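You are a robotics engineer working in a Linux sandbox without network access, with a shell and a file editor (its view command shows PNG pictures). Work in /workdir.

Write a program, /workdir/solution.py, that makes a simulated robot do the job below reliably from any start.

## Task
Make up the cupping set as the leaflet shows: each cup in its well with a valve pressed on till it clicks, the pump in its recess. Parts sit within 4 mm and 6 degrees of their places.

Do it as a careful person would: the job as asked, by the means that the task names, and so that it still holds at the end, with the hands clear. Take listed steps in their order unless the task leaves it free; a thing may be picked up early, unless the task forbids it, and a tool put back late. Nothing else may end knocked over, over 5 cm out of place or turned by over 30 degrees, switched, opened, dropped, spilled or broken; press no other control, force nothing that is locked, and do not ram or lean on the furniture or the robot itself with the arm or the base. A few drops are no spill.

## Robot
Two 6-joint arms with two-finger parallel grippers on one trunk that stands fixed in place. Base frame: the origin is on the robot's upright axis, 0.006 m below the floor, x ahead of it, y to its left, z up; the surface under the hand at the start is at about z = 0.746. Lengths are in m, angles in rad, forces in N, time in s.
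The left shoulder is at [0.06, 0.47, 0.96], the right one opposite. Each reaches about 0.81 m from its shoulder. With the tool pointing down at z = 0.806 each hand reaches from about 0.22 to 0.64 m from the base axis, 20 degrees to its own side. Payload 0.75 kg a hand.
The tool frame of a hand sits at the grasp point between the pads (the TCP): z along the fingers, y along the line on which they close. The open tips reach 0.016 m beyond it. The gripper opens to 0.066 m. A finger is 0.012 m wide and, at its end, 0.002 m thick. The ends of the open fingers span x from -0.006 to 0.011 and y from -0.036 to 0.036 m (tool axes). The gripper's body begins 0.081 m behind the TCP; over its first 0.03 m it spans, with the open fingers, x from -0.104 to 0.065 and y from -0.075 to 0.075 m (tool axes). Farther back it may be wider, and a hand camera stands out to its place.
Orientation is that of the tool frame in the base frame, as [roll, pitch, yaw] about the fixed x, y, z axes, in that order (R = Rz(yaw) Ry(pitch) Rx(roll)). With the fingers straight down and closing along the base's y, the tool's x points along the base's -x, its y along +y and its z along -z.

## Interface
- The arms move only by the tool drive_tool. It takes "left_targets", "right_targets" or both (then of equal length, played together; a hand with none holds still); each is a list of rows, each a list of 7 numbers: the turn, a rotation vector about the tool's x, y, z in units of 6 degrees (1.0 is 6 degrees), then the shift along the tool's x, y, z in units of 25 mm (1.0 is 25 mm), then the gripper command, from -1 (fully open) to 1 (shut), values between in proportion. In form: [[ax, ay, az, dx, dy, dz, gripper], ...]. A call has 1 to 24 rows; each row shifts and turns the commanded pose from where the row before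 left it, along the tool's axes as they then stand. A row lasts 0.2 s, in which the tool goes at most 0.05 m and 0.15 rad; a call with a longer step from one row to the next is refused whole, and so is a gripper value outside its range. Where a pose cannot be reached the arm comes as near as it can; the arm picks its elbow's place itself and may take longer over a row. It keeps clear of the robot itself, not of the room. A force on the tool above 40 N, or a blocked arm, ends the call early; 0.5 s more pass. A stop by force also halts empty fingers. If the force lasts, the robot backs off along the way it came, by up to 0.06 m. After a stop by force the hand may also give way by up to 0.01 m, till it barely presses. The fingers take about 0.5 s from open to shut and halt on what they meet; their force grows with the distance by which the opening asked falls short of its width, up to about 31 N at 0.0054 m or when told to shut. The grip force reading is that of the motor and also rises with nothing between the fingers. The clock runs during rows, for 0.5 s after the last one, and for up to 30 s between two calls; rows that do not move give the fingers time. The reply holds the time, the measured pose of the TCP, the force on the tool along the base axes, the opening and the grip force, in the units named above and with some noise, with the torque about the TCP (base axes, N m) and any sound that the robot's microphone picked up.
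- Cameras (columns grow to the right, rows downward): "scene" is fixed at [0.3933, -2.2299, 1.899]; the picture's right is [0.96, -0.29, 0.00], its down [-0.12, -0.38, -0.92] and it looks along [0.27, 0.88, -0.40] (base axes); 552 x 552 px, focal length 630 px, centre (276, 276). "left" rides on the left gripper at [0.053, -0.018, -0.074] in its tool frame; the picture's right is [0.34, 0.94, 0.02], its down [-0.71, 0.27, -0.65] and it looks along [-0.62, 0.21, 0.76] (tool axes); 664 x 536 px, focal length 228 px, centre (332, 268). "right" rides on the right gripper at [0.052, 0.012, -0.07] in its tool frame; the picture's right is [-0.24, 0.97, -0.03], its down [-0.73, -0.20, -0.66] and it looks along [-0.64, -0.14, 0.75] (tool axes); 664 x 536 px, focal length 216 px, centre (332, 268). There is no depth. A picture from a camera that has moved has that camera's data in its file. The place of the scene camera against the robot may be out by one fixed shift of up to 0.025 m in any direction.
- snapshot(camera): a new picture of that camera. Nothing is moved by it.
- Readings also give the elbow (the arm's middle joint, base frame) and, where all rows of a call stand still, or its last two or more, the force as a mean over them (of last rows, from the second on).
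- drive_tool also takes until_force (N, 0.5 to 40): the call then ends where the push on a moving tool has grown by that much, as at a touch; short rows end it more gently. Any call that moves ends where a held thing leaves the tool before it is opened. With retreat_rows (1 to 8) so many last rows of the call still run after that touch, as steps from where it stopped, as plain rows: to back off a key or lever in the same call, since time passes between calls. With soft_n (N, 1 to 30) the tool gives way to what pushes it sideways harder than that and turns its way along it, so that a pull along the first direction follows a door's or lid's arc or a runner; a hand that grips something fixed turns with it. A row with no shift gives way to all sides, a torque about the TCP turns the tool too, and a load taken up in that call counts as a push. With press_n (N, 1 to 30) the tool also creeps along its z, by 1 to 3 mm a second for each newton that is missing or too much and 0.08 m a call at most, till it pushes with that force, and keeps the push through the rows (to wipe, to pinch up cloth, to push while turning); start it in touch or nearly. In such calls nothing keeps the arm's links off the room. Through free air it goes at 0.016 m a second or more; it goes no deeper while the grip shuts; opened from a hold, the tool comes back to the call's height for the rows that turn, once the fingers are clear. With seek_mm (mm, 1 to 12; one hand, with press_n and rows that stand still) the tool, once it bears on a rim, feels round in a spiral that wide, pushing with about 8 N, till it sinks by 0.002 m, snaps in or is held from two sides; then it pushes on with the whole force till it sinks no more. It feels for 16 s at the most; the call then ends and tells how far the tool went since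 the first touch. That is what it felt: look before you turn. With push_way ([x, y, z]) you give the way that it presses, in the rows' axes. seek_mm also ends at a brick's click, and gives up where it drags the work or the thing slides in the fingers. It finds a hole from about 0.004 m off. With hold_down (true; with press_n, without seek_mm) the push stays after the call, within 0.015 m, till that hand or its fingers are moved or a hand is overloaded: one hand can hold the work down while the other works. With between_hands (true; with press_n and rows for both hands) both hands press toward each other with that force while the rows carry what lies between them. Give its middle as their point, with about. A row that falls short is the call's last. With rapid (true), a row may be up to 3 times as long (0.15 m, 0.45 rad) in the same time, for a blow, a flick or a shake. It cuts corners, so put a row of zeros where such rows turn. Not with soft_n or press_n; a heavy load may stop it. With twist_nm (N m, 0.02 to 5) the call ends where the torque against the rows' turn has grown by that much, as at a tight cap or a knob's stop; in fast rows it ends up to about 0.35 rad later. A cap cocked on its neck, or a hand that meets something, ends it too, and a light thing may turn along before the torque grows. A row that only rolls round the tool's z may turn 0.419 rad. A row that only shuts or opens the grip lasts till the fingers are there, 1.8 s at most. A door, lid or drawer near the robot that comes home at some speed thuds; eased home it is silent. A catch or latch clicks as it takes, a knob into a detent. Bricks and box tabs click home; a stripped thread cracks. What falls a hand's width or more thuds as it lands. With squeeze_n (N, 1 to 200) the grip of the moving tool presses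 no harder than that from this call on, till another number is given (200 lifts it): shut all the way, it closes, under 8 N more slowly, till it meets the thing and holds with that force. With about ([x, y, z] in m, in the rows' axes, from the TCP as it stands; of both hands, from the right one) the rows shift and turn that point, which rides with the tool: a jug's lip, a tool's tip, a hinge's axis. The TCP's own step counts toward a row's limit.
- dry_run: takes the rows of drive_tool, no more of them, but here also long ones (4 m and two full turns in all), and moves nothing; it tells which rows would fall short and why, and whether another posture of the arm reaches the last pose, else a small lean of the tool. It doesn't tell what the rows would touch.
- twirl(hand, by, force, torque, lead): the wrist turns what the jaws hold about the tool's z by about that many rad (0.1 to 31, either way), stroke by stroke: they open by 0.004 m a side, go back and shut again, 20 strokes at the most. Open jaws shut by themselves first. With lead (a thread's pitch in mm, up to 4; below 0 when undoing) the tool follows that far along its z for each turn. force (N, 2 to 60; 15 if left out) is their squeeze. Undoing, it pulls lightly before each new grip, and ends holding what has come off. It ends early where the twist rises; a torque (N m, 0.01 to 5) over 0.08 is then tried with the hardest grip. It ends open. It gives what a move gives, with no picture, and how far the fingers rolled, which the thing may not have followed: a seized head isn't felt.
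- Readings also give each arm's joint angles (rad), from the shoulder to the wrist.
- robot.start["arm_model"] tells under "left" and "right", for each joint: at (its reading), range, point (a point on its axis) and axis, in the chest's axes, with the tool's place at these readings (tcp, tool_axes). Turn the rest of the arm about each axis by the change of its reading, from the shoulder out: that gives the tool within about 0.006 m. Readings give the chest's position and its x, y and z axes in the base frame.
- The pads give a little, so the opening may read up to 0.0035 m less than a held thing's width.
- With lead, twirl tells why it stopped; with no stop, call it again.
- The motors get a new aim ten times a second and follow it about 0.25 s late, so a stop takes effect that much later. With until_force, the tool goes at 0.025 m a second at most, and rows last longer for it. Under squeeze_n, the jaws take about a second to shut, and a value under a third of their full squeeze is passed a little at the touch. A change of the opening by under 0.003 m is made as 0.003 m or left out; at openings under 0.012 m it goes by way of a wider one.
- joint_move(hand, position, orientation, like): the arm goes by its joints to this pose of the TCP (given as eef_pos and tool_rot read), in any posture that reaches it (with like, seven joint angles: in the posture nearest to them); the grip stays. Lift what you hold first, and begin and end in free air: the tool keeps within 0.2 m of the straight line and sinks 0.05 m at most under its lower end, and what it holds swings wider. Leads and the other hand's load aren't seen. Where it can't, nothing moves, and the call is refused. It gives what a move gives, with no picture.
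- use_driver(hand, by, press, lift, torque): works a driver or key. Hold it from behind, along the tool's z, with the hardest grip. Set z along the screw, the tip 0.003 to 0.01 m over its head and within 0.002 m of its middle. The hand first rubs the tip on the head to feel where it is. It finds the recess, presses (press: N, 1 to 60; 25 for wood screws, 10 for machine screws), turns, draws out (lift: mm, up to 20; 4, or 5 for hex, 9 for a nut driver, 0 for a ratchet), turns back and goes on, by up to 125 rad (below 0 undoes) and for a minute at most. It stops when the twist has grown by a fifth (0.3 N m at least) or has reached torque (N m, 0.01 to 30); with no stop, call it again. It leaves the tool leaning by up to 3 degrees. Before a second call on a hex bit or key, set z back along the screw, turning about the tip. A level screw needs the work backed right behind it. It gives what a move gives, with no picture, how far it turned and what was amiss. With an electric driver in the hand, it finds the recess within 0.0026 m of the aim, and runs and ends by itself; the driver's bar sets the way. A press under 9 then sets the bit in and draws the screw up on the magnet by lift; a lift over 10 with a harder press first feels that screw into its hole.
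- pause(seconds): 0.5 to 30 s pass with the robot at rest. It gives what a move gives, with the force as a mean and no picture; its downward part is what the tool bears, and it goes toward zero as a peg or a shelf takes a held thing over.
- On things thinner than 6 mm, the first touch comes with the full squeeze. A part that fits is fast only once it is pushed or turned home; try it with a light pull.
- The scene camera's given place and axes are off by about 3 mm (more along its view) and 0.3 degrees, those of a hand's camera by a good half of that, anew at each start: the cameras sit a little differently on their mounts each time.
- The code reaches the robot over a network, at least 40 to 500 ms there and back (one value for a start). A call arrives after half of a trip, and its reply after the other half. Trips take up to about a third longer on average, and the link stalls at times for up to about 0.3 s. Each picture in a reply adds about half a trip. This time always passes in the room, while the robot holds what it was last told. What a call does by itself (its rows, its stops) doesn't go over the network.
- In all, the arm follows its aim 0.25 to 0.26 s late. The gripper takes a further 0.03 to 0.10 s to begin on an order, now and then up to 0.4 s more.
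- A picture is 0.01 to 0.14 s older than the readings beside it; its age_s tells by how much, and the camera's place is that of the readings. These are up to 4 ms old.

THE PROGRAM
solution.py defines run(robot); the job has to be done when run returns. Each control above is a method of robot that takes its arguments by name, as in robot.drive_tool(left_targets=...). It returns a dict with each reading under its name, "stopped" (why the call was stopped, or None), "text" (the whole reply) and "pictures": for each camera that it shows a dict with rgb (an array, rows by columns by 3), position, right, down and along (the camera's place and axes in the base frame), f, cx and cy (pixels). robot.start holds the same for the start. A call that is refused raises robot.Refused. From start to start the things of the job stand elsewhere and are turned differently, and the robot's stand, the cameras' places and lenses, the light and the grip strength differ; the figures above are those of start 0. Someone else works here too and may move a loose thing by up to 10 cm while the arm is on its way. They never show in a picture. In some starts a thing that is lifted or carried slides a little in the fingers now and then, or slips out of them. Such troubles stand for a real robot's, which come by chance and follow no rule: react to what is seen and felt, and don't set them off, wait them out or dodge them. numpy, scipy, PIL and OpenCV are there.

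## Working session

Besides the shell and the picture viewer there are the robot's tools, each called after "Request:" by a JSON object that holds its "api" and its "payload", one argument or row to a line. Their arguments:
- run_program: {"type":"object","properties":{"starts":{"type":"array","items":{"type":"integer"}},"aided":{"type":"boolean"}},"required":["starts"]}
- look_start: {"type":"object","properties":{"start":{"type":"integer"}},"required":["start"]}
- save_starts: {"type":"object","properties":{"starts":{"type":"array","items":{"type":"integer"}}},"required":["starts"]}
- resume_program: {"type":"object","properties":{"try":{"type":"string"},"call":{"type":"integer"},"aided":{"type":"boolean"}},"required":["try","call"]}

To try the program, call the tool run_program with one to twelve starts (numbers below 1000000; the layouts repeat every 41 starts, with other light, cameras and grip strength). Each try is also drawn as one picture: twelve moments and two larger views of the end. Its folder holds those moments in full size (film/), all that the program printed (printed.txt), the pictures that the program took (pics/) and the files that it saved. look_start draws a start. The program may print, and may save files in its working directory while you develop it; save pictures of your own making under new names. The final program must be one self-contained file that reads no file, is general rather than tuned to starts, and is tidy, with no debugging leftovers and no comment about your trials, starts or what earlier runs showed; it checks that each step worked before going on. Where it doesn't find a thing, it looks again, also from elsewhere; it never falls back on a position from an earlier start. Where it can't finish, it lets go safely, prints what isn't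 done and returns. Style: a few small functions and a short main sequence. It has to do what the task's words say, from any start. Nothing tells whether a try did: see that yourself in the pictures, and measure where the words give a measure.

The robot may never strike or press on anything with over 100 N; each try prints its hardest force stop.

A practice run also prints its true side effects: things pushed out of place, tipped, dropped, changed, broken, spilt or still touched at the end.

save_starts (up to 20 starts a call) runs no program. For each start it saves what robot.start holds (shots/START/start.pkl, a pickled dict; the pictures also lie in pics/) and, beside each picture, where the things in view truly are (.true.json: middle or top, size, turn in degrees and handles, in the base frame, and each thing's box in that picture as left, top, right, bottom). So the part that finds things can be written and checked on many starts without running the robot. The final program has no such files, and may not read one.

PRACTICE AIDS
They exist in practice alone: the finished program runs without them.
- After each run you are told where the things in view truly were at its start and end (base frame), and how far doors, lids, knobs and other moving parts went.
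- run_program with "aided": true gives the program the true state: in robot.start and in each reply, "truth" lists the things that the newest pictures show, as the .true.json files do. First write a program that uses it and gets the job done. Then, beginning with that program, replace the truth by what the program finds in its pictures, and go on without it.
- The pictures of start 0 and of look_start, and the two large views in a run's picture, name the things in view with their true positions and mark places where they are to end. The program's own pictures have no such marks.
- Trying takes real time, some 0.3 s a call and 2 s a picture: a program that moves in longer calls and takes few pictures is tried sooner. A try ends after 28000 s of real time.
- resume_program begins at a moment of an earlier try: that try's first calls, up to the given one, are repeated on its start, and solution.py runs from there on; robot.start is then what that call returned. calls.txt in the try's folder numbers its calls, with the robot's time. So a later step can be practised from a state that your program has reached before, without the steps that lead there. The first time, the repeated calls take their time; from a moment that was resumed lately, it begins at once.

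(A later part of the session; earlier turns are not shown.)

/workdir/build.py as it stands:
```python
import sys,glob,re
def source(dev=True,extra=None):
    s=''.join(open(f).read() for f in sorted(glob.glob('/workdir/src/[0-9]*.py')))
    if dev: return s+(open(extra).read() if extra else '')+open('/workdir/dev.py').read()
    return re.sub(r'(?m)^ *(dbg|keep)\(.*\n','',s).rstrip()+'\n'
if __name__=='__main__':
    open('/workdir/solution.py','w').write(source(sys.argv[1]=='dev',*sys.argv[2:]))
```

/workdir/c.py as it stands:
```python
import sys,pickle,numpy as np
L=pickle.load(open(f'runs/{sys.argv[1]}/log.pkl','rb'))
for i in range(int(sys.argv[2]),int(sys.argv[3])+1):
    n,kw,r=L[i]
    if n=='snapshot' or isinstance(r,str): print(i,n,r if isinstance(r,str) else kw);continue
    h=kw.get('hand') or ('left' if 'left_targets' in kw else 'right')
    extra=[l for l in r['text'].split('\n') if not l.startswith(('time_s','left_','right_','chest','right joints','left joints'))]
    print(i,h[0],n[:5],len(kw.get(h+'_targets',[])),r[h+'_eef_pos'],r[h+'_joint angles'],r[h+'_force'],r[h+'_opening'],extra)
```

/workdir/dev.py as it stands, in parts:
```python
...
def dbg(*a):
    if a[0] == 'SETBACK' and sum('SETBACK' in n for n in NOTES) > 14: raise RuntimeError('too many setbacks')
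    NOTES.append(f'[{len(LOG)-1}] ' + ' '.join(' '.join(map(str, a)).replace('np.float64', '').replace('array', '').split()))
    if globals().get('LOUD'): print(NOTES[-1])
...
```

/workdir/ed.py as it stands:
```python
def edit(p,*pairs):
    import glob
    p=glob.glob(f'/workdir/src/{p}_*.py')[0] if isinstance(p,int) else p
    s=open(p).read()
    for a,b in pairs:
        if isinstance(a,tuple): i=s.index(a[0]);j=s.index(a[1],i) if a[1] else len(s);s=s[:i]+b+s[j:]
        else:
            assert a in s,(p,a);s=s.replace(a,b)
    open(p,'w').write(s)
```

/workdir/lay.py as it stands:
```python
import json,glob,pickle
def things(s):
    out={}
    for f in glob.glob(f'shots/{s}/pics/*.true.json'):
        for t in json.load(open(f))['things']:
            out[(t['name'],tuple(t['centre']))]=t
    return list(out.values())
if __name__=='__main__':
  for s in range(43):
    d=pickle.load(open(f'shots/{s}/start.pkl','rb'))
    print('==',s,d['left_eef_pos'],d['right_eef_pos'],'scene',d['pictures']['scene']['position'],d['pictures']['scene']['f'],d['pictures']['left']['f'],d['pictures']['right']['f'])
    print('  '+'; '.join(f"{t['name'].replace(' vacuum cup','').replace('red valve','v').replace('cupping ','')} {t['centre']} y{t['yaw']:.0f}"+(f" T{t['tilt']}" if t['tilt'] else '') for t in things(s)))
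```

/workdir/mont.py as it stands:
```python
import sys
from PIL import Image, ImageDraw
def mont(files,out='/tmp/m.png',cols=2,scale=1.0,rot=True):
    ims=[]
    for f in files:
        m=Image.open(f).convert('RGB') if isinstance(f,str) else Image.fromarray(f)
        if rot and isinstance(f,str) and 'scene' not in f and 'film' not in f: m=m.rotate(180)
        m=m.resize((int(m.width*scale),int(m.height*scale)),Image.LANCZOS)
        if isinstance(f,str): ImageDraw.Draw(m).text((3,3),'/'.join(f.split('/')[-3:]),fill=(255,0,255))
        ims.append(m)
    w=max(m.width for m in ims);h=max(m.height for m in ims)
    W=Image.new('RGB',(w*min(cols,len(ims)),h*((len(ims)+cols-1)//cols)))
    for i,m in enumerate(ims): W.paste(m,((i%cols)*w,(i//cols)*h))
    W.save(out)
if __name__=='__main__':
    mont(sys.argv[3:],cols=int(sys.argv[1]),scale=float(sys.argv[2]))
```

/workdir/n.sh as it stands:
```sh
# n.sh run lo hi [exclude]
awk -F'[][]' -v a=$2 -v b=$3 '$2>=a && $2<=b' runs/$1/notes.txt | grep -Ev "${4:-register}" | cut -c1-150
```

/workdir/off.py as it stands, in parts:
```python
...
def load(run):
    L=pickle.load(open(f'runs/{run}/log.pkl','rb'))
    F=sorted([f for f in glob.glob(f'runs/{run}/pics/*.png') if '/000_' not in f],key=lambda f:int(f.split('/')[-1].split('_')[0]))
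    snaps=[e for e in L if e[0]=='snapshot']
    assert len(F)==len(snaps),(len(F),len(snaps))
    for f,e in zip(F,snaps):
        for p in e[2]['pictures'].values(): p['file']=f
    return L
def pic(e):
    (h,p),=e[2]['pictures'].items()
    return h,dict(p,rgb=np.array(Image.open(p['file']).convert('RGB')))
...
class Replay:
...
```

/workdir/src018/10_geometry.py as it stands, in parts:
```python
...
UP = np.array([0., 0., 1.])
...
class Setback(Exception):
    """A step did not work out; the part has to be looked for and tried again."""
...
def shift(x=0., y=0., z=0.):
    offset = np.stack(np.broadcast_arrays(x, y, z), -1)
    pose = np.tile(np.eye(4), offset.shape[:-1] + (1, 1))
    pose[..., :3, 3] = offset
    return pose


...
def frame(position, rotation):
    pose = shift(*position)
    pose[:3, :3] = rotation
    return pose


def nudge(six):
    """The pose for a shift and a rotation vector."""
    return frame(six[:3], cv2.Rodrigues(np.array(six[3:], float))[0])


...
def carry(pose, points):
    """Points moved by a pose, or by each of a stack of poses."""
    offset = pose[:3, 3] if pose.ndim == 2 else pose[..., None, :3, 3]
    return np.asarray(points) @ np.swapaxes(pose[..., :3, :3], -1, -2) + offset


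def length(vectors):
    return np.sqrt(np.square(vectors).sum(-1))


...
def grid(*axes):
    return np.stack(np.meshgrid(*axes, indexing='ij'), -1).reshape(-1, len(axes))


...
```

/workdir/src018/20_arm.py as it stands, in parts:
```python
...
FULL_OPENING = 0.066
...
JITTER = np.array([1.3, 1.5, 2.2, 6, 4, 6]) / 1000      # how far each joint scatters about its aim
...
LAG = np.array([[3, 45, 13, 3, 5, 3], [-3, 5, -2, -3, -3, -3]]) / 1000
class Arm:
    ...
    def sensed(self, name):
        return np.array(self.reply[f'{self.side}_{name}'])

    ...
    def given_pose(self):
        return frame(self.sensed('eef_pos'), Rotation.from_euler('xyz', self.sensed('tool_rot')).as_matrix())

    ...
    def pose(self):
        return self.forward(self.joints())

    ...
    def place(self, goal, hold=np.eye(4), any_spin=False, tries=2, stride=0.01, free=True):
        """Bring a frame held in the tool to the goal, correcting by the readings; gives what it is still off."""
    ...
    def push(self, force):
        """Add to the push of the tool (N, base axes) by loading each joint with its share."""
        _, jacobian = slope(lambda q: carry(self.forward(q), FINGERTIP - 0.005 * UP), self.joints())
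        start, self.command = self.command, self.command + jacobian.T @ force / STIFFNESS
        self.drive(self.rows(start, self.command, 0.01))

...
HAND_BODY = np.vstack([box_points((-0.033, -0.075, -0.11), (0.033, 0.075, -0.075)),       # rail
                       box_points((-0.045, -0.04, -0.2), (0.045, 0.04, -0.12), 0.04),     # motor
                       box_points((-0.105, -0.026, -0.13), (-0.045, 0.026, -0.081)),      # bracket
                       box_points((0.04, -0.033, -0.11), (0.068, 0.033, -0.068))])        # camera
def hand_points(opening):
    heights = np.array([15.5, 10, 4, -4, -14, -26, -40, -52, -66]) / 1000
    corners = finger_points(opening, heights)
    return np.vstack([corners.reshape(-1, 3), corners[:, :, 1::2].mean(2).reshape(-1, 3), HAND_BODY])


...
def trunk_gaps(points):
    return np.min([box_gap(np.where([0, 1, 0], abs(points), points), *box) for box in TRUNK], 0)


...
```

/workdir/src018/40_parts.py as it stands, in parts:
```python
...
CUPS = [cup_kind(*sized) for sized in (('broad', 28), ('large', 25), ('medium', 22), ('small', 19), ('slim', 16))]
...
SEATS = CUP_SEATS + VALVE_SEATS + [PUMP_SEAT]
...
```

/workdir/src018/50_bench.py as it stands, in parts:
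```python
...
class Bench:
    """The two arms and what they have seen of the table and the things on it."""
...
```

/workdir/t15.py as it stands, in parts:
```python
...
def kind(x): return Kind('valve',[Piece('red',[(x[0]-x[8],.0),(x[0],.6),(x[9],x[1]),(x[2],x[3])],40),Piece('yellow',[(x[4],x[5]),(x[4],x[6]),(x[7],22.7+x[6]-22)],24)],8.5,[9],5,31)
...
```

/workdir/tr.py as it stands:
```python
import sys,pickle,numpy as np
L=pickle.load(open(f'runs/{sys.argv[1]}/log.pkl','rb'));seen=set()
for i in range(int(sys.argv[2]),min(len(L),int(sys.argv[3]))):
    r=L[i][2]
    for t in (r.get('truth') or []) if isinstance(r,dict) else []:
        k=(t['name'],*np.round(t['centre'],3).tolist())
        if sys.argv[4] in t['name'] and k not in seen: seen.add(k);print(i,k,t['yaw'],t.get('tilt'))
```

View /tmp/m.png

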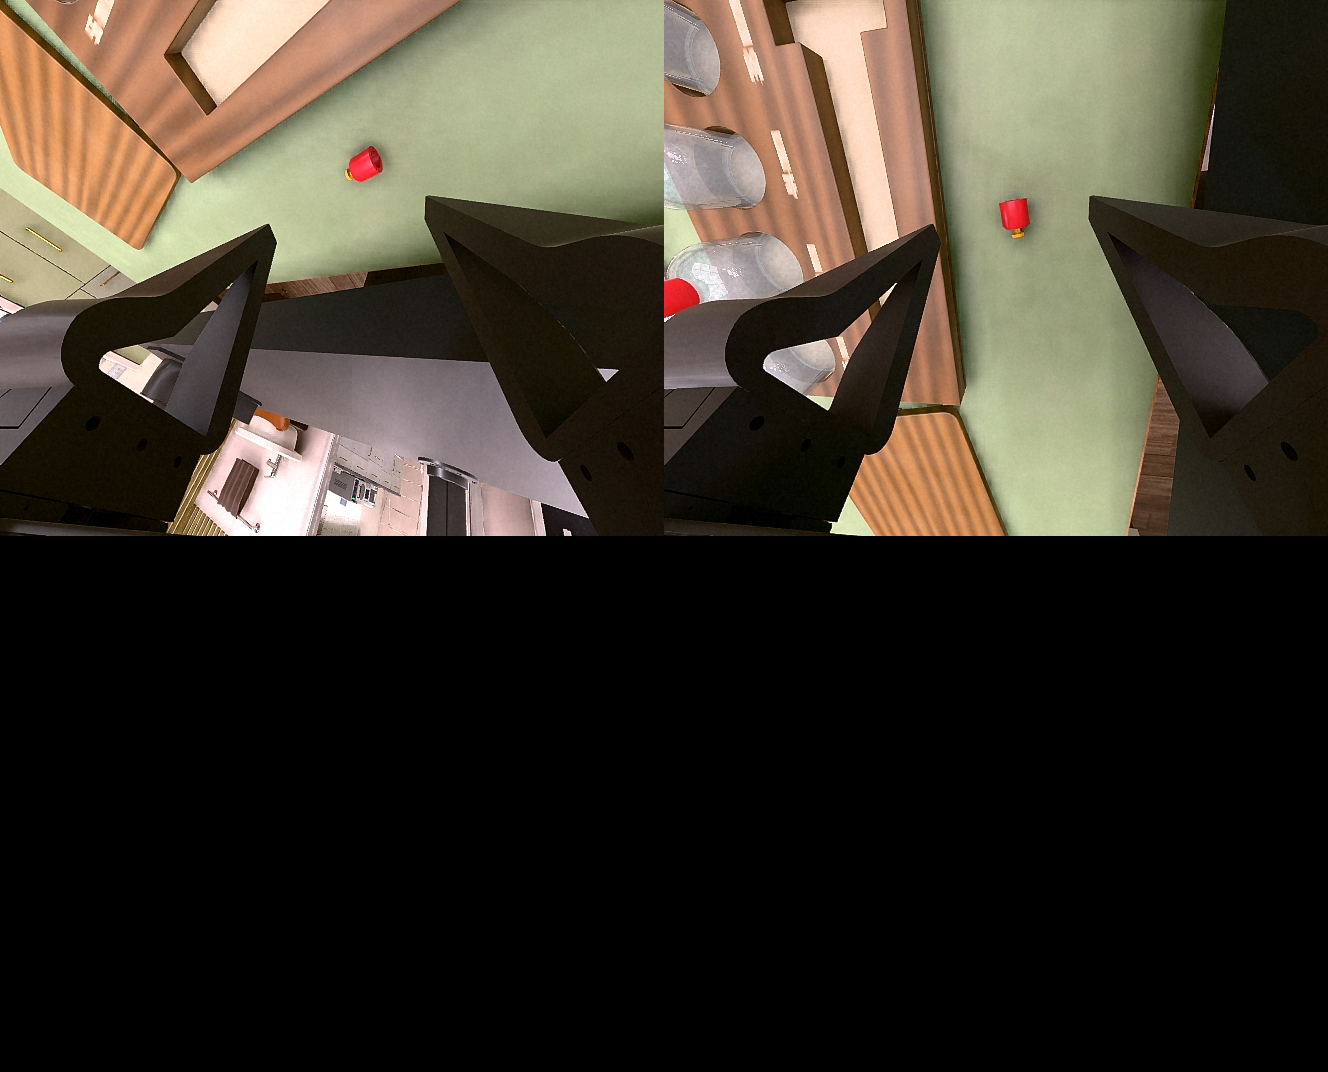

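```bash
cd /workdir && cat off.py dev.py; sed -n 1,40p t3.py
```

```text
import pickle,glob,json,time
from PIL import Image
from build import source
exec(source(True))
from mont import mont
import lay
def load(run):
    L=pickle.load(open(f'runs/{run}/log.pkl','rb'))
    F=sorted([f for f in glob.glob(f'runs/{run}/pics/*.png') if '/000_' not in f],key=lambda f:int(f.split('/')[-1].split('_')[0]))
    snaps=[e for e in L if e[0]=='snapshot']
    assert len(F)==len(snaps),(len(F),len(snaps))
    for f,e in zip(F,snaps):
        for p in e[2]['pictures'].values(): p['file']=f
    return L
def pic(e):
    (h,p),=e[2]['pictures'].items()
    return h,dict(p,rgb=np.array(Image.open(p['file']).convert('RGB')))
class End(BaseException): pass
class Replay:
    class Refused(Exception): pass
    def __init__(s,L,stop=None): s.L=L;s.i=0;s.start=L[0][2];s.replay=True;s.stop=stop or len(L)-1
    def __getattr__(s,name):
        def call(**kw):
            s.i+=1
            if s.i>s.stop or s.L[s.i][0]!=name: raise End(s.i)
            e=s.L[s.i]
            if isinstance(e[2],str): raise s.Refused(e[2])
            if name=='snapshot':
                h,p=pic(e);return dict(e[2],pictures={h:p})
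            return e[2]
        return call
def views(L,bench,lo=0,hi=10**9):
    out=[];last=L[0][2]
    for i,e in enumerate(L[1:hi+1],1):
        if e[0]=='snapshot':
            if i<lo: continue
            h,p=pic(e);arm=bench.arms[h=='right'];arm.reply=last;v=View(arm,p);v.i=i;v.rgb=p['rgb'];v.truth=e[2].get('truth');out.append(v)
        elif isinstance(e[2],dict): last=e[2]
    return out
def recal(V):
    for v in V: v.pose=v.calibrated(v.arm.error,v.arm.mount)

# ================= DEV
import pickle, time, traceback, sys
np.set_printoptions(precision=1, suppress=True, linewidth=220)
LOG = []
TRUTH = {}
class Recorder:
    def __init__(self, robot):
        self._robot = robot; self.Refused = robot.Refused
        self.start = {k: v for k, v in robot.start.items() if k != 'truth'}
        LOG.append(('start', {}, robot.start))
    def __getattr__(self, name):
        def call(**kw):
            try:
                r = getattr(self._robot, name)(**kw)
            except self.Refused as e:
                LOG.append((name, kw, 'refused ' + str(e))); raise
            LOG.append((name, kw, r))
            return {k: v for k, v in r.items() if k != 'truth'}
        return call
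NOTES = []
def dbg(*a):
    if a[0] == 'SETBACK' and sum('SETBACK' in n for n in NOTES) > 14: raise RuntimeError('too many setbacks')
    NOTES.append(f'[{len(LOG)-1}] ' + ' '.join(' '.join(map(str, a)).replace('np.float64', '').replace('array', '').split()))
    if globals().get('LOUD'): print(NOTES[-1])
KEPT = []
def keep(tag, kind, pose, views):
    T = [t for e in LOG[-2:] if isinstance(e[2], dict) for t in e[2].get('truth') or [] if kind.name.split()[0] in t['name'].split()[:2] and 'board' not in t['name']]
    if T and NOTES:
        c = carry(pose, kind.height / 2 * UP); t = min(T, key=lambda t: length(c - t['centre']))
        NOTES[-1] += f" | true {((c - t['centre']) * 1000).round().astype(int).tolist()} T{t['tilt']}"
    if globals().get('KEEP'): KEPT.append((len(LOG) - 1, tag, kind, pose, [(v, v.pose) for v in views]))
def sounds(arm):
    return {k: v for k, v in arm.reply.items() if v and not k.startswith(('left_', 'right_', 'chest', 'time', 'text', 'pictures'))}
_run = run
def run(robot):
    t = time.process_time()
    try:
        _run(Recorder(robot))
    except Exception:
        print(traceback.format_exc()[-(60 if 'too many' in traceback.format_exc()[-40:] else 1500):])
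    finally:
        print('cpu', round(time.process_time() - t), 'calls', len(LOG))
        if not getattr(robot, '__dict__', {}).get('replay'):
            out = []
            for name, kw, r in LOG:
                if isinstance(r, dict) and r.get('pictures'):
                    r = dict(r, pictures={k: dict(p, rgb=None) for k, p in r['pictures'].items()})
                out.append((name, kw, r))
            open('notes.txt', 'w').write('\n'.join(NOTES) + '\n')
            pickle.dump(out, open('log.pkl', 'wb'))
from t2 import *
def prep(run_,n=8):
    L=load(run_);R=Replay(L);b=Bench(R)
    for a in b.arms:a.reset()
    V=views(L,b);S=[]
    for v in V[:-n]:
        recal([v]);x=sight_holder(v,b.holder)
        if x is not None:S.append((v,x));b.holder=calibrate(b.arms,S)
    recal(V);return L,b,V,S
def crop(v,k,P,size=300,tint=None,pad=.7,items=None):
    px=v.project(carry(P,k.skin));c=(px.min(0)+px.max(0))/2;r=max(15,np.ptp(px,axis=0).max()*pad);s=size/2/r
    M=np.array([[-s,0,size/2+c[0]*s],[0,-s,size/2+c[1]*s]]);im=cv2.warpAffine(v.rgb,M,(size,size),flags=cv2.INTER_CUBIC)
    if tint:
        t=TINTS[tint](*np.moveaxis(cv2.warpAffine(v.image,M,(size,size)),-1,0));lo,hi=np.percentile(t,[2,98]);im=np.repeat(np.clip((t-lo)/(hi-lo+1e-6)*255,0,255)[...,None],3,2).astype(np.uint8)
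    else:
      for k,P in items or [(k,P)]:
        for pts,n,name in k.outline(v,P):
            for p in v.project(pts)@M[:,:2].T+M[:,2]:
                if abs(p).max()<1e4: cv2.circle(im,(int(round(p[0])),int(round(p[1]))),1,(255,0,255),-1)
    return im
if __name__=='__main__':
  ims=[]
  for r in('008_start27','008_start39','008_start5','008_start3'):
    L,b,V,S=prep(r);T=truths(L);H=[t for t in T if 'holder' in t['name']][0];M=b.holder@inverse(shift(*H['centre'])@shift(z=.011)@turn('z',np.radians(H['yaw'])))
    for k in(CUPS[0],CUPS[3]):
        t=[t for t in T if k.name.split()[0] in t['name']][0];P=M@shift(*t['centre'])@shift(z=-.032);W=V[-8:-4];P=fit(k,P,W,(.03,.01,.3));print(r,k.name,match(k,P,W))
        for v in W[:3]: ims+=[crop(v,k,P,260),crop(v,k,P,260,'clear')]
  mont(ims,cols=6)
```

```bash
cd /workdir && cat > v.py <<'E'
import sys,numpy as np
from PIL import Image
import off
L=off.load(sys.argv[1])
ims=[Image.fromarray(off.pic(L[int(i)])[1]['rgb']) for i in sys.argv[2:]]
W=Image.new('RGB',(664*2,536*((len(ims)+1)//2)))
for i,im in enumerate(ims): W.paste(im,(664*(i%2),536*(i//2)))
W.save('/tmp/m.png')
E
python3 v.py 018_start24 585 587 590 697; python3 c.py 018_start24 604 608;  python3 c.py 018_start24 697 701; python3 tr.py 018_start24 0 5 "board";  python3 tr.py 018_start24 0 45 "holder"; grep holder runs/018_start24/notes.txt | cut -c1-200
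```

```text
604 snapshot {'camera': 'right'}
605 r drive 5 [0.2511, -0.4755, 0.7787] [-0.258, 0.15, 0.0, 2.597, 0.396, 0.602, 0.042] [0.8, -0.6, 2.5] 0.0255 ['stops so far: 1, the hardest at 41 N']
606 r drive 5 [0.25, -0.4761, 0.7776] [-0.258, 0.154, 0.0, 2.597, 0.387, 0.6, 0.042] [-0.9, -0.2, 2.1] 0.0255 ['stops so far: 1, the hardest at 41 N']
607 r drive 7 [0.2462, -0.4761, 0.7614] [-0.274, 0.223, 0.0, 2.613, 0.463, 0.525, -0.063] [-2.2, -3.5, 32.1] 0.0255 ['stops so far: 1, the hardest at 41 N']
608 r drive 5 [0.2461, -0.476, 0.7617] [-0.278, 0.222, 0.0, 2.616, 0.468, 0.524, -0.073] [-3.4, -2.7, 16.2] 0.0253 ['stops so far: 2, the hardest at 48 N', 'stopped in row 4 (right hand): the force on the tool passed its limit at 48 N (the readings are from after the stop); the commanded pose is now the measured one']
697 snapshot {'camera': 'right'}
698 r drive 5 [0.2489, -0.4739, 0.7776] [-0.115, 0.162, 0.0, 2.56, 0.154, 0.632, 0.401] [0.6, 0.0, 1.1] 0.0253 ['stops so far: 5, the hardest at 48 N']
699 r drive 5 [0.2451, -0.4744, 0.7779] [-0.124, 0.162, 0.0, 2.564, 0.155, 0.646, 0.398] [-0.1, 1.2, 1.0] 0.0253 ['stops so far: 5, the hardest at 48 N']
700 r drive 7 [0.2468, -0.4736, 0.7585] [-0.115, 0.246, 0.0, 2.564, 0.173, 0.555, 0.372] [-4.3, -3.4, 24.7] 0.0246 ['stops so far: 5, the hardest at 48 N']
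701 r drive 3 [0.247, -0.4733, 0.7574] [-0.115, 0.25, 0.0, 2.564, 0.176, 0.548, 0.372] [-0.9, -1.6, 16.4] 0.0159 ['stops so far: 5, the hardest at 48 N']
0 ('vacuum cup board', 0.407, 0.2, 0.746) -84.0 0
0 ('valve board', 0.339, -0.404, 0.746) -95.0 0
0 ('cupping holder', 0.393, -0.114, 0.752) -96.0 0
[30] holder 12 12 [ 393.3 -115. 765.4] [([-25.5, 0.1, 0.4, 47.7, -26.4, 20.9]), ([-24.8, -6.9, -3. , 50.1, 28.4, -69.6])]
```

View /tmp/m.png

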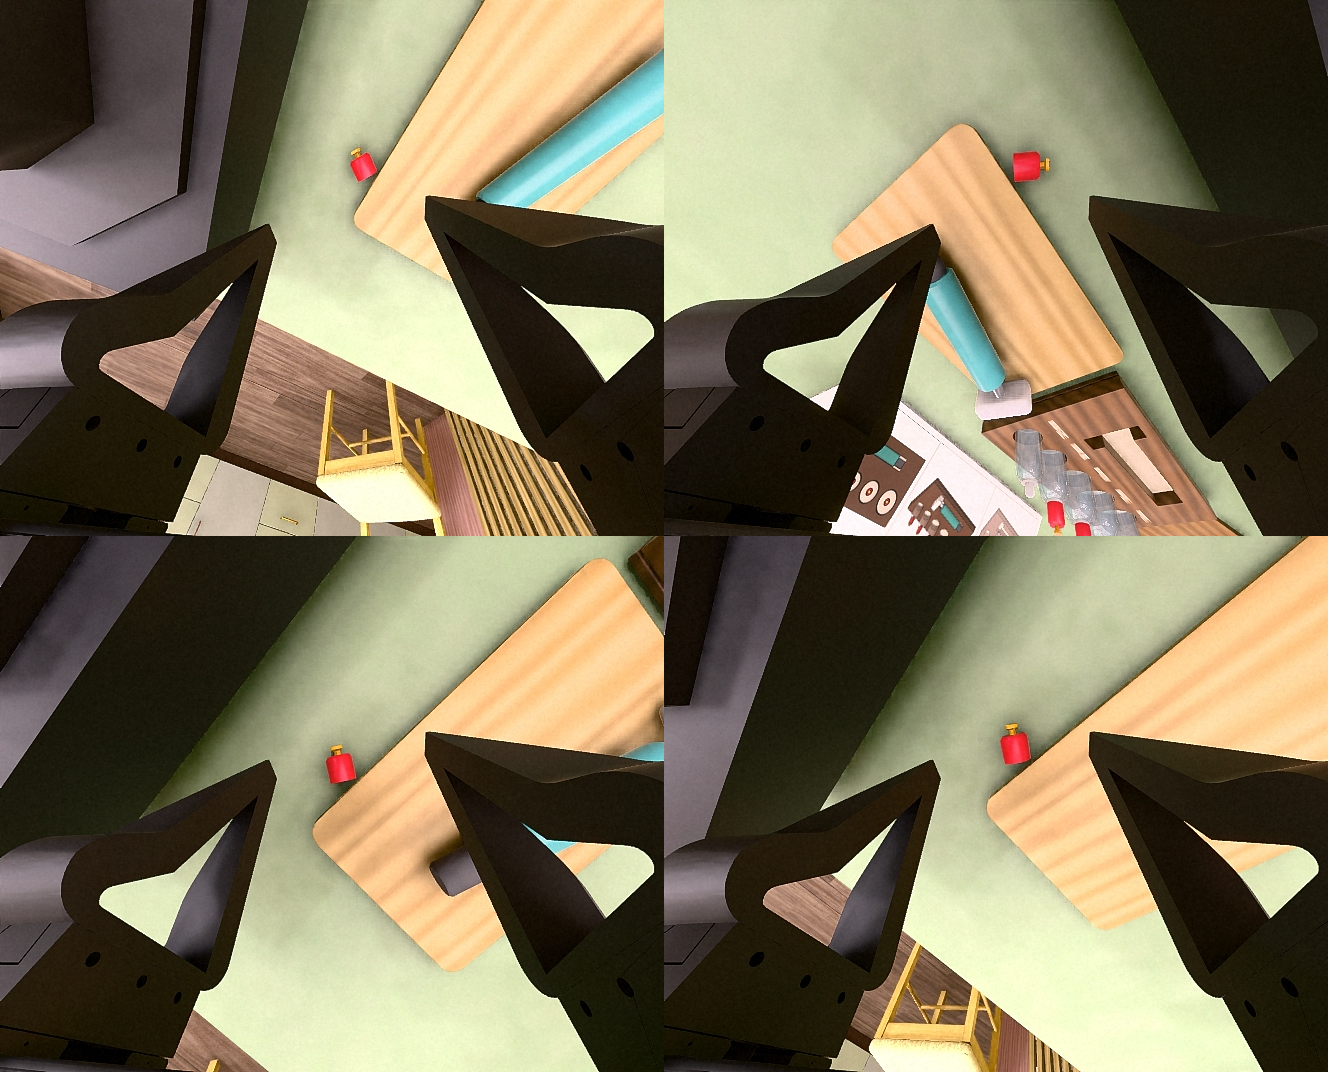

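```bash
cd /workdir && python3 c.py 018_start64 53 70 | cut -c1-330; python3 c.py 018_start64 217 219 | cut -c1-330;  python3 c.py 018_start64 534 543 | cut -c1-200; grep holder runs/018_start64/notes.txt | cut -c1-200
```

```text
53 l drive 8 [0.059, 0.2781, 0.9844] [1.885, -0.342, 0.0, 2.238, -0.297, 1.548, -1.281] [0.5, -0.2, -2.0] 0.066 []
54 l drive 24 [0.2713, 0.4156, 0.9315] [0.19, -0.218, 0.0, 2.272, 0.072, 1.295, 0.016] [0.1, 0.3, 1.8] 0.066 []
55 l drive 5 [0.2791, 0.4418, 0.9267] [0.04, -0.209, 0.0, 2.281, 0.103, 1.271, 0.133] [1.3, 0.6, 1.6] 0.066 []
56 l drive 8 [0.2087, 0.4364, 0.8381] [0.031, 0.119, 0.0, 2.435, 0.157, 1.192, 0.127] [0.7, -0.4, 2.6] 0.066 []
57 snapshot {'camera': 'left'}
58 l drive 5 [0.2068, 0.4366, 0.8219] [0.031, 0.171, 0.0, 2.45, 0.161, 1.122, 0.119] [0.7, 0.0, 1.5] 0.04 []
59 l drive 8 [0.201, 0.4366, 0.7986] [0.031, 0.253, 0.0, 2.471, 0.171, 1.028, 0.099] [1.9, -0.2, 1.6] 0.04 ["left hand out of reach, approached as far as the arm can: row 5 (row 5: the arm would meet the robot's body; short by 0.004 m and 0.0 rad)"]
60 l drive 8 [0.2043, 0.4363, 0.8479] [0.03, 0.08, 0.0, 2.442, 0.157, 1.23, 0.129] [-0.7, -0.5, -1.9] 0.04 []
61 l joint 0 [0.2042, 0.4363, 0.8481] [0.03, 0.08, 0.0, 2.44, 0.157, 1.232, 0.129] [0.8, -0.9, 1.3] 0.04 []
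62 r joint 0 [0.3399, -0.4764, 1.0584] [0.031, -0.312, 0.0, 1.906, -0.077, 1.473, 0.019] [-0.6, 0.0, 0.4] 0.066 []
63 l drive 17 [0.2009, 0.4654, 0.9989] [0.028, -0.744, 0.0, 2.389, 0.003, 1.492, -1.286] [1.5, 0.4, -0.4] 0.066 []
64 snapshot {'camera': 'left'}
65 l drive 14 [0.2168, 0.4487, 0.8896] [0.161, -0.332, 0.0, 2.538, -0.023, 1.147, 0.155] [1.2, 0.4, 2.3] 0.066 []
66 snapshot {'camera': 'left'}
67 l drive 8 [0.2084, 0.4362, 0.8441] [0.035, 0.103, 0.0, 2.428, 0.154, 1.22, 0.134] [-2.9, 0.2, -0.4] 0.066 []
68 snapshot {'camera': 'left'}
69 l drive 5 [0.2066, 0.4367, 0.8225] [0.03, 0.168, 0.0, 2.45, 0.162, 1.126, 0.119] [1.3, -1.1, 3.4] 0.04 []
70 l drive 8 [0.2015, 0.4364, 0.7995] [0.031, 0.25, 0.0, 2.47, 0.173, 1.033, 0.098] [1.0, 0.8, 1.6] 0.04 ["left hand out of reach, approached as far as the arm can: row 5 (row 5: the arm would meet the robot's body; short by 0.004 m and 0.0 rad)"]
217 l drive 8 [0.2001, 0.4352, 0.8432] [0.187, 0.098, 0.0, 2.436, 0.044, 1.223, 0.01] [-2.2, 1.1, 0.3] 0.0643 []
218 snapshot {'camera': 'left'}
219 l drive 5 [0.2008, 0.4351, 0.8352] [0.188, 0.126, 0.0, 2.44, 0.044, 1.19, 0.01] [1.2, -0.6, 1.8] 0.0445 ["left hand out of reach, approached as far as the arm can: row 2 (row 2: the arm would meet the robot's body; short by 0.004 m and 0.0 rad)"]
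534 l drive 8 [0.2039, 0.4341, 0.8454] [0.188, 0.096, 0.0, 2.424, 0.044, 1.232, 0.021] [-2.5, 1.0, 0.2] 0.0658 []
535 snapshot {'camera': 'left'}
536 l drive 5 [0.2018, 0.4343, 0.8228] [0.194, 0.173, 0.0, 2.442, 0.044, 1.141, 0.019] [1.6, -0.8, 1.7] 0.0398 []
537 l drive 7 [0.2, 0.4337, 0.799] [0.194, 0.257, 0.0, 2.454, 0.049, 1.044, 0.009] [1.3, -1.1, 1.8] 0.0398 []
538 l drive 5 [0.2, 0.4337, 0.799] [0.194, 0.257, 0.0, 2.454, 0.049, 1.044, 0.009] [0.8, -0.4, 1.3] 0.0398 []
539 l drive 5 [0.2012, 0.4336, 0.7978] [0.194, 0.257, 0.0, 2.454, 0.051, 1.033, 0.009] [1.6, -0.8, 0.4] 0.0398 []
540 l drive 5 [0.2012, 0.4327, 0.7977] [0.197, 0.257, 0.0, 2.454, 0.051, 1.033, 0.009] [0.7, 0.2, 2.1] 0.0398 []
541 l drive 3 [0.2012, 0.4327, 0.7977] [0.197, 0.257, 0.0, 2.454, 0.051, 1.033, 0.009] [1.4, 0.6, 1.0] 0.0297 []
542 l drive 8 [0.2043, 0.4318, 0.8578] [0.197, 0.052, 0.0, 2.416, 0.047, 1.278, 0.024] [-0.7, 0.9, -2.9] 0.0297 []
543 l drive 6 [0.2207, 0.4288, 0.8867] [0.199, -0.131, 0.0, 2.414, 0.045, 1.278, 0.026] [0.3, 0.4, -2.0] 0.0297 []
[29] holder 12 12 [378.8 84.7 769.4] [([ 17.6, -1.1, -0.9, -14.9, -8.1, -35.5]), ([-30. , -5.2, 1.2, 74.2, -20.2, -16.2])]
```

```bash
cd /workdir && cat > t21.py <<'E'
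import glob,re,numpy as np
for r in sorted(glob.glob('runs/01[68]_*')):
    F=[]
    for l in open(r+'/notes.txt'):
        if 'at pick' in l:
            a=re.findall(r'\[([^\]]*)\]',l)
            off=np.array(a[1].split(),float);f=np.array(a[2].split(),float)
            F.append((round(np.linalg.norm(f)),off[2]))
    print(r[5:],' '.join(f'{f}' if f<7 else f'{f}({z})' for f,z in F))
E
python3 t21.py
```

```text
016_start1 5 3 5 0 3 4 4 2 1 4 6 6 8(-0.8) 2
016_start23 3 1 2 2 7(-0.3) 3 4 3 2 5 24(-0.2)
016_start27 2 4 3 1 3 2 4 5 1 1 1
016_start37 2 2 1 2 1 2 3 1 4 2 8(-0.1) 3 10(-1.1) 5 1 5 1 5
016_start39 1 1 2 2 1 0 1 1 2 2 2 2 3 2 1
016_start5 2 2 6 4 1 2 3 2 4 2 2 5 3 5 2 3
016_start51 4 3 2 2 2 1 3 1 3 3 6 3 2 16(-0.4) 1 1 9(-0.7) 2
016_start54 3 2 2 3 4 3 6 7(-0.6) 1 7(-0.9) 2 3 3 2 2 4 4 1
018_start2 1 2 3 3 3 5 1 9(0.0) 2 4 4 5 1 6 2 2
018_start20 2 1 2 1 2 2 3 2 3 4 1 2 2
018_start24 2 1 2 5 2 1 2 2 2 1 3 2 1 2 2 3 4 2 25(1.0) 19(0.9)
018_start34 2 2 2 4 2 2 2 2 2 7(-0.7) 3 7(-1.1) 5 5 1
018_start53 6 3 2 4 4 1 2 2 10(-0.2) 6 6 8(1.4) 10(-1.6) 2 2
018_start64 2 2 1 2 3 3 11(0.3) 4 9(0.4) 7(-1.4) 5 2 2 2 33(8.9) 15(2.2)
018_start68 2 2 3 3 3 2 2 1 2 2 4 2 3 7(-0.4) 1
018_start70 2 4 3 2 2 7(-1.1) 2 2 4 9(-1.1) 2 8(-1.1) 3 9(0.1) 3 2 1
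```

```bash
cd /workdir && cat > t22.py <<'E'
import sys,pickle,glob,re
from off import *
def cmds(L):
    R=Replay(L);R.start=dict(R.start);b=Bench(R);C={a.side:a.given_pose() for a in b.arms}
    for i,(n,kw,r) in enumerate(L[1:],1):
        if n=='snapshot' or isinstance(r,str): continue
        h=kw.get('hand') or ('left' if 'left_targets' in kw else 'right');a=b.arms[h=='right'];a.reply=r
        if n=='joint_move': C[h]=frame(kw['position'],Rotation.from_euler('xyz',kw['orientation']).as_matrix());continue
        P=[]
        for row in kw[h+'_targets']:
            C[h]=C[h]@nudge(np.r_[np.array(row[3:6])*.025,np.radians(6)*np.array(row[:3])]);P.append(C[h])
        m=re.search(r"row (\d+): the arm would meet the robot's body; short by ([\d.]+)",r['text'])
        yield i,h,P,m,r,a
        if r['stopped'] or 'out of reach' in r['text']: C[h]=a.given_pose()
for run in sys.argv[1:]:
    L=pickle.load(open(f'runs/{run}/log.pkl','rb'));ok=[]
    for i,h,P,m,r,a in cmds(L):
        H=hand_points(r[h+'_opening'])
        def g(p):
            pts=carry(p,H);G=trunk_gaps(pts);k=G.argmin();return round(G[k]*1000),(pts[k]*1000).round().astype(int).tolist(),(H[k]*1000).round().astype(int).tolist()
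        if m:
            k=int(m[1])-1;print(run,i,h,'STALL',m[2],g(P[k]),'prev',g(P[k-1])[0] if k else None,'z',P[k][:3,2].round(2).tolist())
        else:
            ok.append((min(g(p) for p in P),i))
    print(run,'ok',sorted(ok)[:4])
E
python3 t22.py 018_start64 018_start24 016_start23 016_start27 017_start23 018_start68 018_start2 018_start20 015_start21 2>&1 | cut -c1-260
```

```text
018_start64 59 left STALL 0.004 (3, [175, 466, 890], [68, 33, -68]) prev 4 z [-0.57, -0.13, -0.81]
018_start64 70 left STALL 0.004 (3, [175, 465, 891], [68, 33, -68]) prev 4 z [-0.57, -0.13, -0.81]
018_start64 219 left STALL 0.004 (10, [182, 412, 825], [8, -24, 16]) prev 9 z [-0.57, 0.07, -0.82]
018_start64 229 left STALL 0.004 (9, [181, 413, 815], [8, -23, 16]) prev 9 z [-0.58, 0.08, -0.81]
018_start64 239 left STALL 0.009 (9, [181, 413, 825], [8, -23, 16]) prev 9 z [-0.58, 0.07, -0.81]
018_start64 ok [((4, [176, -76, 844], [-33, 75, -110]), 549), ((4, [176, -76, 858], [-33, 75, -110]), 547), ((4, [176, -76, 859], [-33, 75, -110]), 548), ((4, [176, -75, 842], [-33, 75, -110]), 550)]
018_start24 721 right STALL 0.008 (-5, [167, 4, 848], [-33, 75, -110]) prev -2 z [0.16, -0.45, -0.88]
018_start24 ok [((0, [172, -4, 851], [-33, 75, -110]), 737), ((1, [173, -5, 852], [-33, 75, -110]), 735), ((1, [173, -2, 853], [-33, 75, -110]), 736), ((1, [173, -2, 853], [-33, 75, -110]), 738)]
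016_start23 123 left STALL 0.007 (-12, [113, 438, 986], [33, 75, -75]) prev -15 z [-0.05, 0.09, -1.0]
016_start23 125 left STALL 0.008 (-13, [159, 440, 882], [8, 35, 16]) prev -7 z [-0.09, 0.12, -0.99]
016_start23 275 left STALL 0.005 (5, [177, 418, 819], [8, -23, 16]) prev None z [-0.56, 0.17, -0.81]
016_start23 283 left STALL 0.004 (7, [179, 404, 832], [8, -35, 16]) prev 10 z [-0.6, 0.19, -0.78]
016_start23 292 left STALL 0.005 (0, [172, 403, 828], [8, -35, 16]) prev 3 z [-0.63, 0.21, -0.75]
016_start23 434 left STALL 0.014 (-19, [153, -110, 843], [-33, 75, -75]) prev -16 z [0.28, -0.49, -0.82]
016_start23 ok [((-33, [59, 463, 987], [-1, 35, 16]), 110), ((-30, [95, 443, 987], [8, 35, 16]), 60), ((-29, [63, 461, 991], [-1, 35, 16]), 113), ((-28, [-23, 433, 989], [-8, 40, -4]), 62)]
016_start27 49 left STALL 0.009 (-20, [152, 394, 855], [68, 0, -68]) prev -21 z [-0.08, 0.02, -1.0]
016_start27 59 left STALL 0.005 (-20, [149, 380, 871], [68, 0, -68]) prev -14 z [-0.05, 0.18, -0.98]
016_start27 246 left STALL 0.003 (-18, [154, 89, 840], [33, -75, -75]) prev -18 z [0.38, -0.65, -0.66]
016_start27 250 left STALL 0.004 (-19, [153, 89, 841], [33, -75, -75]) prev None z [0.37, -0.65, -0.66]
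016_start27 263 left STALL 0.008 (-26, [146, 102, 839], [33, -75, -92]) prev -19 z [0.39, -0.68, -0.63]
016_start27 277 left STALL 0.004 (-19, [153, 88, 840], [33, -75, -75]) prev None z [0.39, -0.66, -0.64]
016_start27 498 left STALL 0.008 (-26, [146, 100, 839], [33, -75, -92]) prev -19 z [0.39, -0.68, -0.62]
016_start27 511 left STALL 0.005 (-24, [148, 102, 837], [33, -75, -92]) prev -17 z [0.4, -0.67, -0.62]
016_start27 525 left STALL 0.007 (-25, [147, 101, 840], [33, -75, -92]) prev -17 z [0.39, -0.67, -0.63]
016_start27 538 left STALL 0.012 (-26, [146, 103, 837], [33, -75, -92]) prev -19 z [0.39, -0.67, -0.63]
016_start27 551 left STALL 0.007 (-25, [147, 101, 838], [33, -75, -92]) prev -18 z [0.39, -0.67, -0.63]
016_start27 569 left STALL 0.004 (-18, [154, 89, 840], [33, -75, -75]) prev -17 z [0.39, -0.67, -0.64]
016_start27 584 left STALL 0.01 (-27, [145, 101, 837], [33, -75, -92]) prev -19 z [0.39, -0.69, -0.61]
016_start27 596 left STALL 0.009 (-24, [148, 109, 841], [33, -75, -92]) prev -17 z [0.32, -0.79, -0.53]
016_start27 ok [((-21, [151, 394, 864], [68, 0, -68]), 48), ((-20, [152, 393, 865], [68, 0, -68]), 47), ((-19, [153, 90, 838], [33, -75, -75]), 536), ((-18, [154, 88, 838], [33, -75, -75]), 496)]
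Traceback (most recent call last):
  File "/workdir/t22.py", line 18, in <module>
    H=hand_points(r[h+'_opening'])
                  ~^^^^^^^^^^^^^^
KeyError: 'left_opening'
```

```bash
cd /workdir && cat > t23.py <<'E'
import sys,pickle
sys.argv=sys.argv[:1]
from t22 import *
D=[]
for run in '018_start64 018_start24 016_start23 016_start27 018_start68 018_start2 018_start20 015_start21'.split():
    L=pickle.load(open(f'runs/{run}/log.pkl','rb'));op={'left':.066,'right':.066}
    for i,h,P,m,r,a in cmds(L):
        k=int(m[1])-1 if m else len(P)
        for j,p in enumerate(P[:k+1]):
            if p[2,3]<.86 and p[0,3]<.3: D.append((run,i,j==k,p,op[h],r[h+'_opening'],float(m[2]) if m else 0,a.given_pose()))
        op[h]=r[h+'_opening']
def feats(p,o):
    box=grid([-.026,.032],[-o/2-.025,o/2+.025],[.016])
    return round(carry(p,box)[:,0].min()*1000),round(trunk_gaps(carry(p,HAND_BODY)).min()*1000)
for d in D:
    if d[2]: print(d[0],d[1],'STALL',d[6],'open',feats(d[3],.066),'cur',feats(d[3],d[4])[0],'end',feats(d[3],d[5])[0],'reached',feats(d[7],.066))
ok=sorted((feats(d[3],.066),feats(d[3],d[4])[0],d[0],d[1]) for d in D if not d[2] and not d[6])
seen=set()
for o in ok:
    if o[2:] not in seen and len(seen)<14: seen.add(o[2:]);print(o)
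E
python3 t23.py
```

```text
018_start64 59 STALL 0.004 open (151, 3) cur 153 end 153 reached (155, 7)
018_start64 70 STALL 0.004 open (151, 3) cur 153 end 153 reached (155, 7)
018_start64 219 STALL 0.004 open (157, 31) cur 158 end 159 reached (158, 34)
018_start64 229 STALL 0.004 open (157, 24) cur 157 end 159 reached (158, 30)
018_start64 239 STALL 0.009 open (157, 31) cur 157 end 159 reached (158, 39)
018_start24 721 STALL 0.008 open (206, -5) cur 223 end 223 reached (210, 0)
016_start23 275 STALL 0.005 open (148, 23) cur 148 end 152 reached (150, 25)
016_start23 283 STALL 0.004 open (155, 38) cur 155 end 155 reached (152, 37)
016_start23 292 STALL 0.005 open (148, 34) cur 148 end 148 reached (153, 38)
016_start23 434 STALL 0.014 open (196, -19) cur 196 end 204 reached (192, -19)
016_start27 49 STALL 0.009 open (164, -20) cur 166 end 166 reached (165, -20)
016_start27 59 STALL 0.005 open (164, -20) cur 164 end 166 reached (166, -16)
016_start27 246 STALL 0.003 open (203, -18) cur 203 end 203 reached (204, -18)
016_start27 250 STALL 0.004 open (202, -19) cur 202 end 208 reached (204, -18)
016_start27 263 STALL 0.008 open (203, -26) cur 203 end 208 reached (204, -19)
016_start27 277 STALL 0.004 open (203, -19) cur 203 end 209 reached (204, -19)
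016_start27 498 STALL 0.008 open (203, -26) cur 203 end 208 reached (205, -19)
016_start27 511 STALL 0.005 open (206, -24) cur 206 end 212 reached (205, -20)
016_start27 525 STALL 0.007 open (204, -25) cur 204 end 209 reached (204, -18)
016_start27 538 STALL 0.012 open (203, -26) cur 203 end 209 reached (203, -19)
016_start27 551 STALL 0.007 open (204, -25) cur 204 end 209 reached (205, -17)
016_start27 569 STALL 0.004 open (204, -18) cur 204 end 204 reached (204, -18)
016_start27 584 STALL 0.01 open (202, -27) cur 202 end 207 reached (203, -18)
016_start27 596 STALL 0.009 open (198, -24) cur 198 end 204 reached (199, -17)
((87, 20), 99, '015_start21', 83)
((87, 20), 99, '015_start21', 84)
((87, 31), 87, '015_start21', 82)
((87, 60), 86, '015_start21', 80)
((90, 55), 107, '015_start21', 85)
((90, 56), 107, '015_start21', 86)
((137, 2), 139, '015_start21', 194)
((137, 2), 139, '015_start21', 195)
((137, 22), 137, '015_start21', 191)
((137, 23), 137, '015_start21', 189)
((138, 11), 141, '015_start21', 192)
((139, 1), 142, '015_start21', 193)
((141, 27), 148, '015_start21', 196)
((142, 27), 148, '015_start21', 197)
```

```bash
cd /workdir && cat > e_.py <<'E'
from ed import edit
edit(20,
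("""    def reading(self):
""","""    def bears_down(self):
        return self.sensed('force')[2] > 12

    def reading(self):
"""),
("""        self.lag[rising, range(6)] += 0.9 * surprise - 0.65 * np.clip(surprise, -1.5 * JITTER, 1.5 * JITTER)
        self.lag = np.clip(self.lag, LAG - 0.03, LAG + 0.03)
""","""        if not self.bears_down():
            self.lag[rising, range(6)] += 0.9 * surprise - 0.65 * np.clip(surprise, -1.5 * JITTER, 1.5 * JITTER)
            self.lag = np.clip(self.lag, LAG - 0.03, LAG + 0.03)
"""),
("""            if length(off * [1, 1, 0.5]) < 0.0012:
""","""            if length(off * [1, 1, 0.5]) < 0.0012 or self.bears_down():
"""),
(("def raised(",None),'''def raised(tool, height, leeway=0.05):
    """A tool pose raised by some height and, within some leeway, taken as far from the trunk as the open hand needs."""
    tool = shift(z=height) @ tool
    return shift(np.clip(0.016 - trunk_gaps(carry(tool, hand_points(FULL_OPENING))).min(), 0, leeway)) @ tool


'''))
edit(80,
("""    arm.place(shift(z=-0.001) @ tool, tries=4)
    dbg('at pick', (arm.pose() - tool)[:3, 3] * 1000, arm.sensed('force'))
""","""    short = arm.place(raised(tool, -0.001, 0.004 if part.kind in CUPS else 0), tries=4)[2]
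    dbg('at pick', (arm.pose() - tool)[:3, 3] * 1000, arm.sensed('force'))
    if short > 0.006:
        raise Setback(f'the fingers do not get down beside the {part.kind.name}')
    if arm.bears_down():
        arm.push((arm.sensed('force')[2] - 6) * UP)
"""),
("range(5 * len(SEATS))","range(6 * len(SEATS))"),
("setbacks[seat] < 5","setbacks[seat] < 8"),
)
E
python3 e_.py && python3 build.py dev && cat t5.py | head -70
```

```text
from off import *
import sys
def mock(s,rng):
    class R: start=pickle.load(open(f'shots/{s}/start.pkl','rb'))
    b=Bench(R);T=lay.things(s);H=[t for t in T if 'holder' in t['name']][0];b.holder=shift(*H['centre'])@shift(z=.011)@turn('z',np.radians(H['yaw']))
    loc=carry(inverse(b.holder),MAP);bare=(loc[...,1]>-.21)&(abs(loc[...,0])<.62)
    for t in T:
        if 'board' in t['name'] or 'holder' in t['name']:
            loc=carry(inverse(shift(*t['centre'])@turn('z',np.radians(t['yaw']))),MAP);bare&=(abs(loc[...,:2])>np.array(t['size'][:2])/2).any(-1);continue
        p=[p for p in b.parts if p.kind.name.split()[0] in t['name'] and p.pose is None]
        if not p: continue
        p=p[0];k=p.kind
        if k is PUMP: p.pose=shift(*t['centre'])@turn('z',np.radians(t['yaw']))@turn('y',np.pi/2)@shift(z=-.0935)
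        else: p.pose=shift(*t['centre'])@turn('z',np.radians(t['yaw'])+(t['centre'][2]<b.table()+.012)*np.pi/2*rng.choice([-1,1]))@turn('y',np.radians(t['tilt']))@shift(z=-k.height/2)
    bare&=MAP[...,0]>.18;b.room=ndimage.distance_transform_edt(bare)*CELL;b.inland=ndimage.distance_transform_edt(ndimage.binary_fill_holes(bare))*CELL
    b.parts=[p for p in b.parts if p.pose is not None]
    return b
if __name__=='__main__':
  for s in map(int,sys.argv[1:]):
    b=mock(s,np.random.default_rng(s));t0=time.time();out=[];n=0
    order=sorted(range(5),key=lambda i:-min(length(carry(b.holder,SEATS[i].pose[:3,3])-a.base[:3,3]) for a in b.arms))
    for seat in [SEATS[i] for i in order]+[SEATS[5+i] for i in order]+[PUMP_SEAT]:
        if not [p for p in b.parts if p.kind is seat.kind and not p.seat]: continue
        o=''
        for k in range(6):
            pl,se,direct=choose_move(b,seat);p=pl.part;d=length((p.middle()-b.nearest(p.middle()).base[:3,3])[:2])
            if pl.cost==np.inf: p.failures+=1;o+=f' INF({p.kind.name[:2]} d{d:.2f} {(carry(inverse(b.holder),p.middle())*1000).round()})' if k<1 else '!';continue
            n+=1
            if pl.cost>2.5 or not direct: o+=f" {p.kind.name[:2]}{'' if p.pose[2,2]>.7 else '_'}{pl.arm.side[0]}{'' if pl.seat else '*'}{'' if direct else 'ASIDE'}{'E' if abs(pl.width-.0227)<1e-4 else ''} {pl.cost:.1f} d{d:.2f}"
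            p.pose=pl.place@inverse(pl.pick)@p.pose
            if pl.seat: p.seat=seat;p.pose=b.holder@seat.pose;break
        if o: out.append(o)
    print(s,round(time.time()-t0),f'{n} moves/{len(b.parts)}',' |'.join(out),flush=True)
```

```bash
cd /workdir && python3 v.py 018_start64 596 598 602 618; bash n.sh 018_start64 594 645 "register" | cut -c1-140;  python3 tr.py 018_start64 590 650 "red valve"
```

```text
[598] refine valve 0.97 0.95 [2.3 1.6 2.3] [0.97, -0.22, -0.08] | true [7, 3, 1] T90
[598] PLAN the valve on the slim cup 4.45 right relay 0.023 tilts [21, -18] [400.5 -86.7 770.3] [ 308.3 -111.2 770.7]
[600] refine valve 0.96 0.94 [-0.1 -0.2 0.9] [0.97, -0.25, -0.07] | true [7, 3, 0] T90
[605] SETBACK stopped in row 5 (right hand): the force on the tool passed its limit at 40 N (the readings are from after the stop); the comm
[613] refine valve 0.93 0.91 [0.2 0.3 1.3] [0.97, -0.26, -0.05] | true [7, 3, 0] T90
[613] PLAN the valve on the slim cup 3.87 right relay 0.023 tilts [27, -21] [400. -89.3 770.3] [ 307.2 -109.2 769.9]
[615] refine valve 0.94 0.95 [-0.2 -0.2 0.3] [0.96, -0.26, -0.04] | true [7, 3, 0] T90
[621] at pick [3.6 1.6 8.9] [ -4.4 -11.1 30.9]
[622] SETBACK stopped in row 1 (right hand): the force on the tool passed its limit at 54 N (the readings are from after the stop); the comm
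[630] refine valve 0.35 0.34 [10. -3.4 -1.3] [-0.85, -0.53, 0.03] | true [24, 12, -1] T90
[630] SETBACK the valve is not where it was expected
[637] found valve 0.96 [ 357.7 -108.6 754.8] [0.9, 0.43, 0.11]
[642] refine valve 0.97 0.94 [-0.3 1.1 0.8] [0.9, 0.43, 0.01] | true [7, 3, 0] T90
[642] PLAN the valve on the slim cup 1.27 right final 0.017 tilts [-29, 63] [ 374.3 -100.8 763.1] [442.8 -34.9 829.1]
[644] refine valve 0.96 0.96 [-0.5 -0.7 0.3] [0.9, 0.43, 0.05] | true [6, 3, 0] T90
590 ('red valve', 0.417, 0.072, 0.822) -105.0 0
590 ('red valve', 0.389, -0.09, 0.756) 73.0 90
590 ('red valve', 0.386, 0.203, 0.822) -176.0 0
590 ('red valve', 0.402, 0.137, 0.822) 89.0 0
590 ('red valve', 0.429, 0.017, 0.822) -109.0 0
603 ('red valve', 0.418, 0.072, 0.822) -105.0 0
619 ('red valve', 0.386, 0.204, 0.822) -176.0 0
622 ('red valve', 0.416, 0.075, 0.822) -106.0 0
622 ('red valve', 0.361, -0.107, 0.756) 114.0 88
622 ('red valve', 0.386, 0.206, 0.822) -177.0 0
622 ('red valve', 0.401, 0.139, 0.822) 88.0 0
622 ('red valve', 0.427, 0.019, 0.822) -110.0 0
623 ('red valve', 0.361, -0.106, 0.756) 116.0 90Traceback (most recent call last):
  File "/workdir/v.py", line 5, in <module>
    ims=[Image.fromarray(off.pic(L[int(i)])[1]['rgb']) for i in sys.argv[2:]]
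                         ~~~~~~~^^^^^^^^^^^
  File "/workdir/off.py", line 16, in pic
    (h,p),=e[2]['pictures'].items()
    ^^^^^^
ValueError: not enough values to unpack (expected 1, got 0)
```

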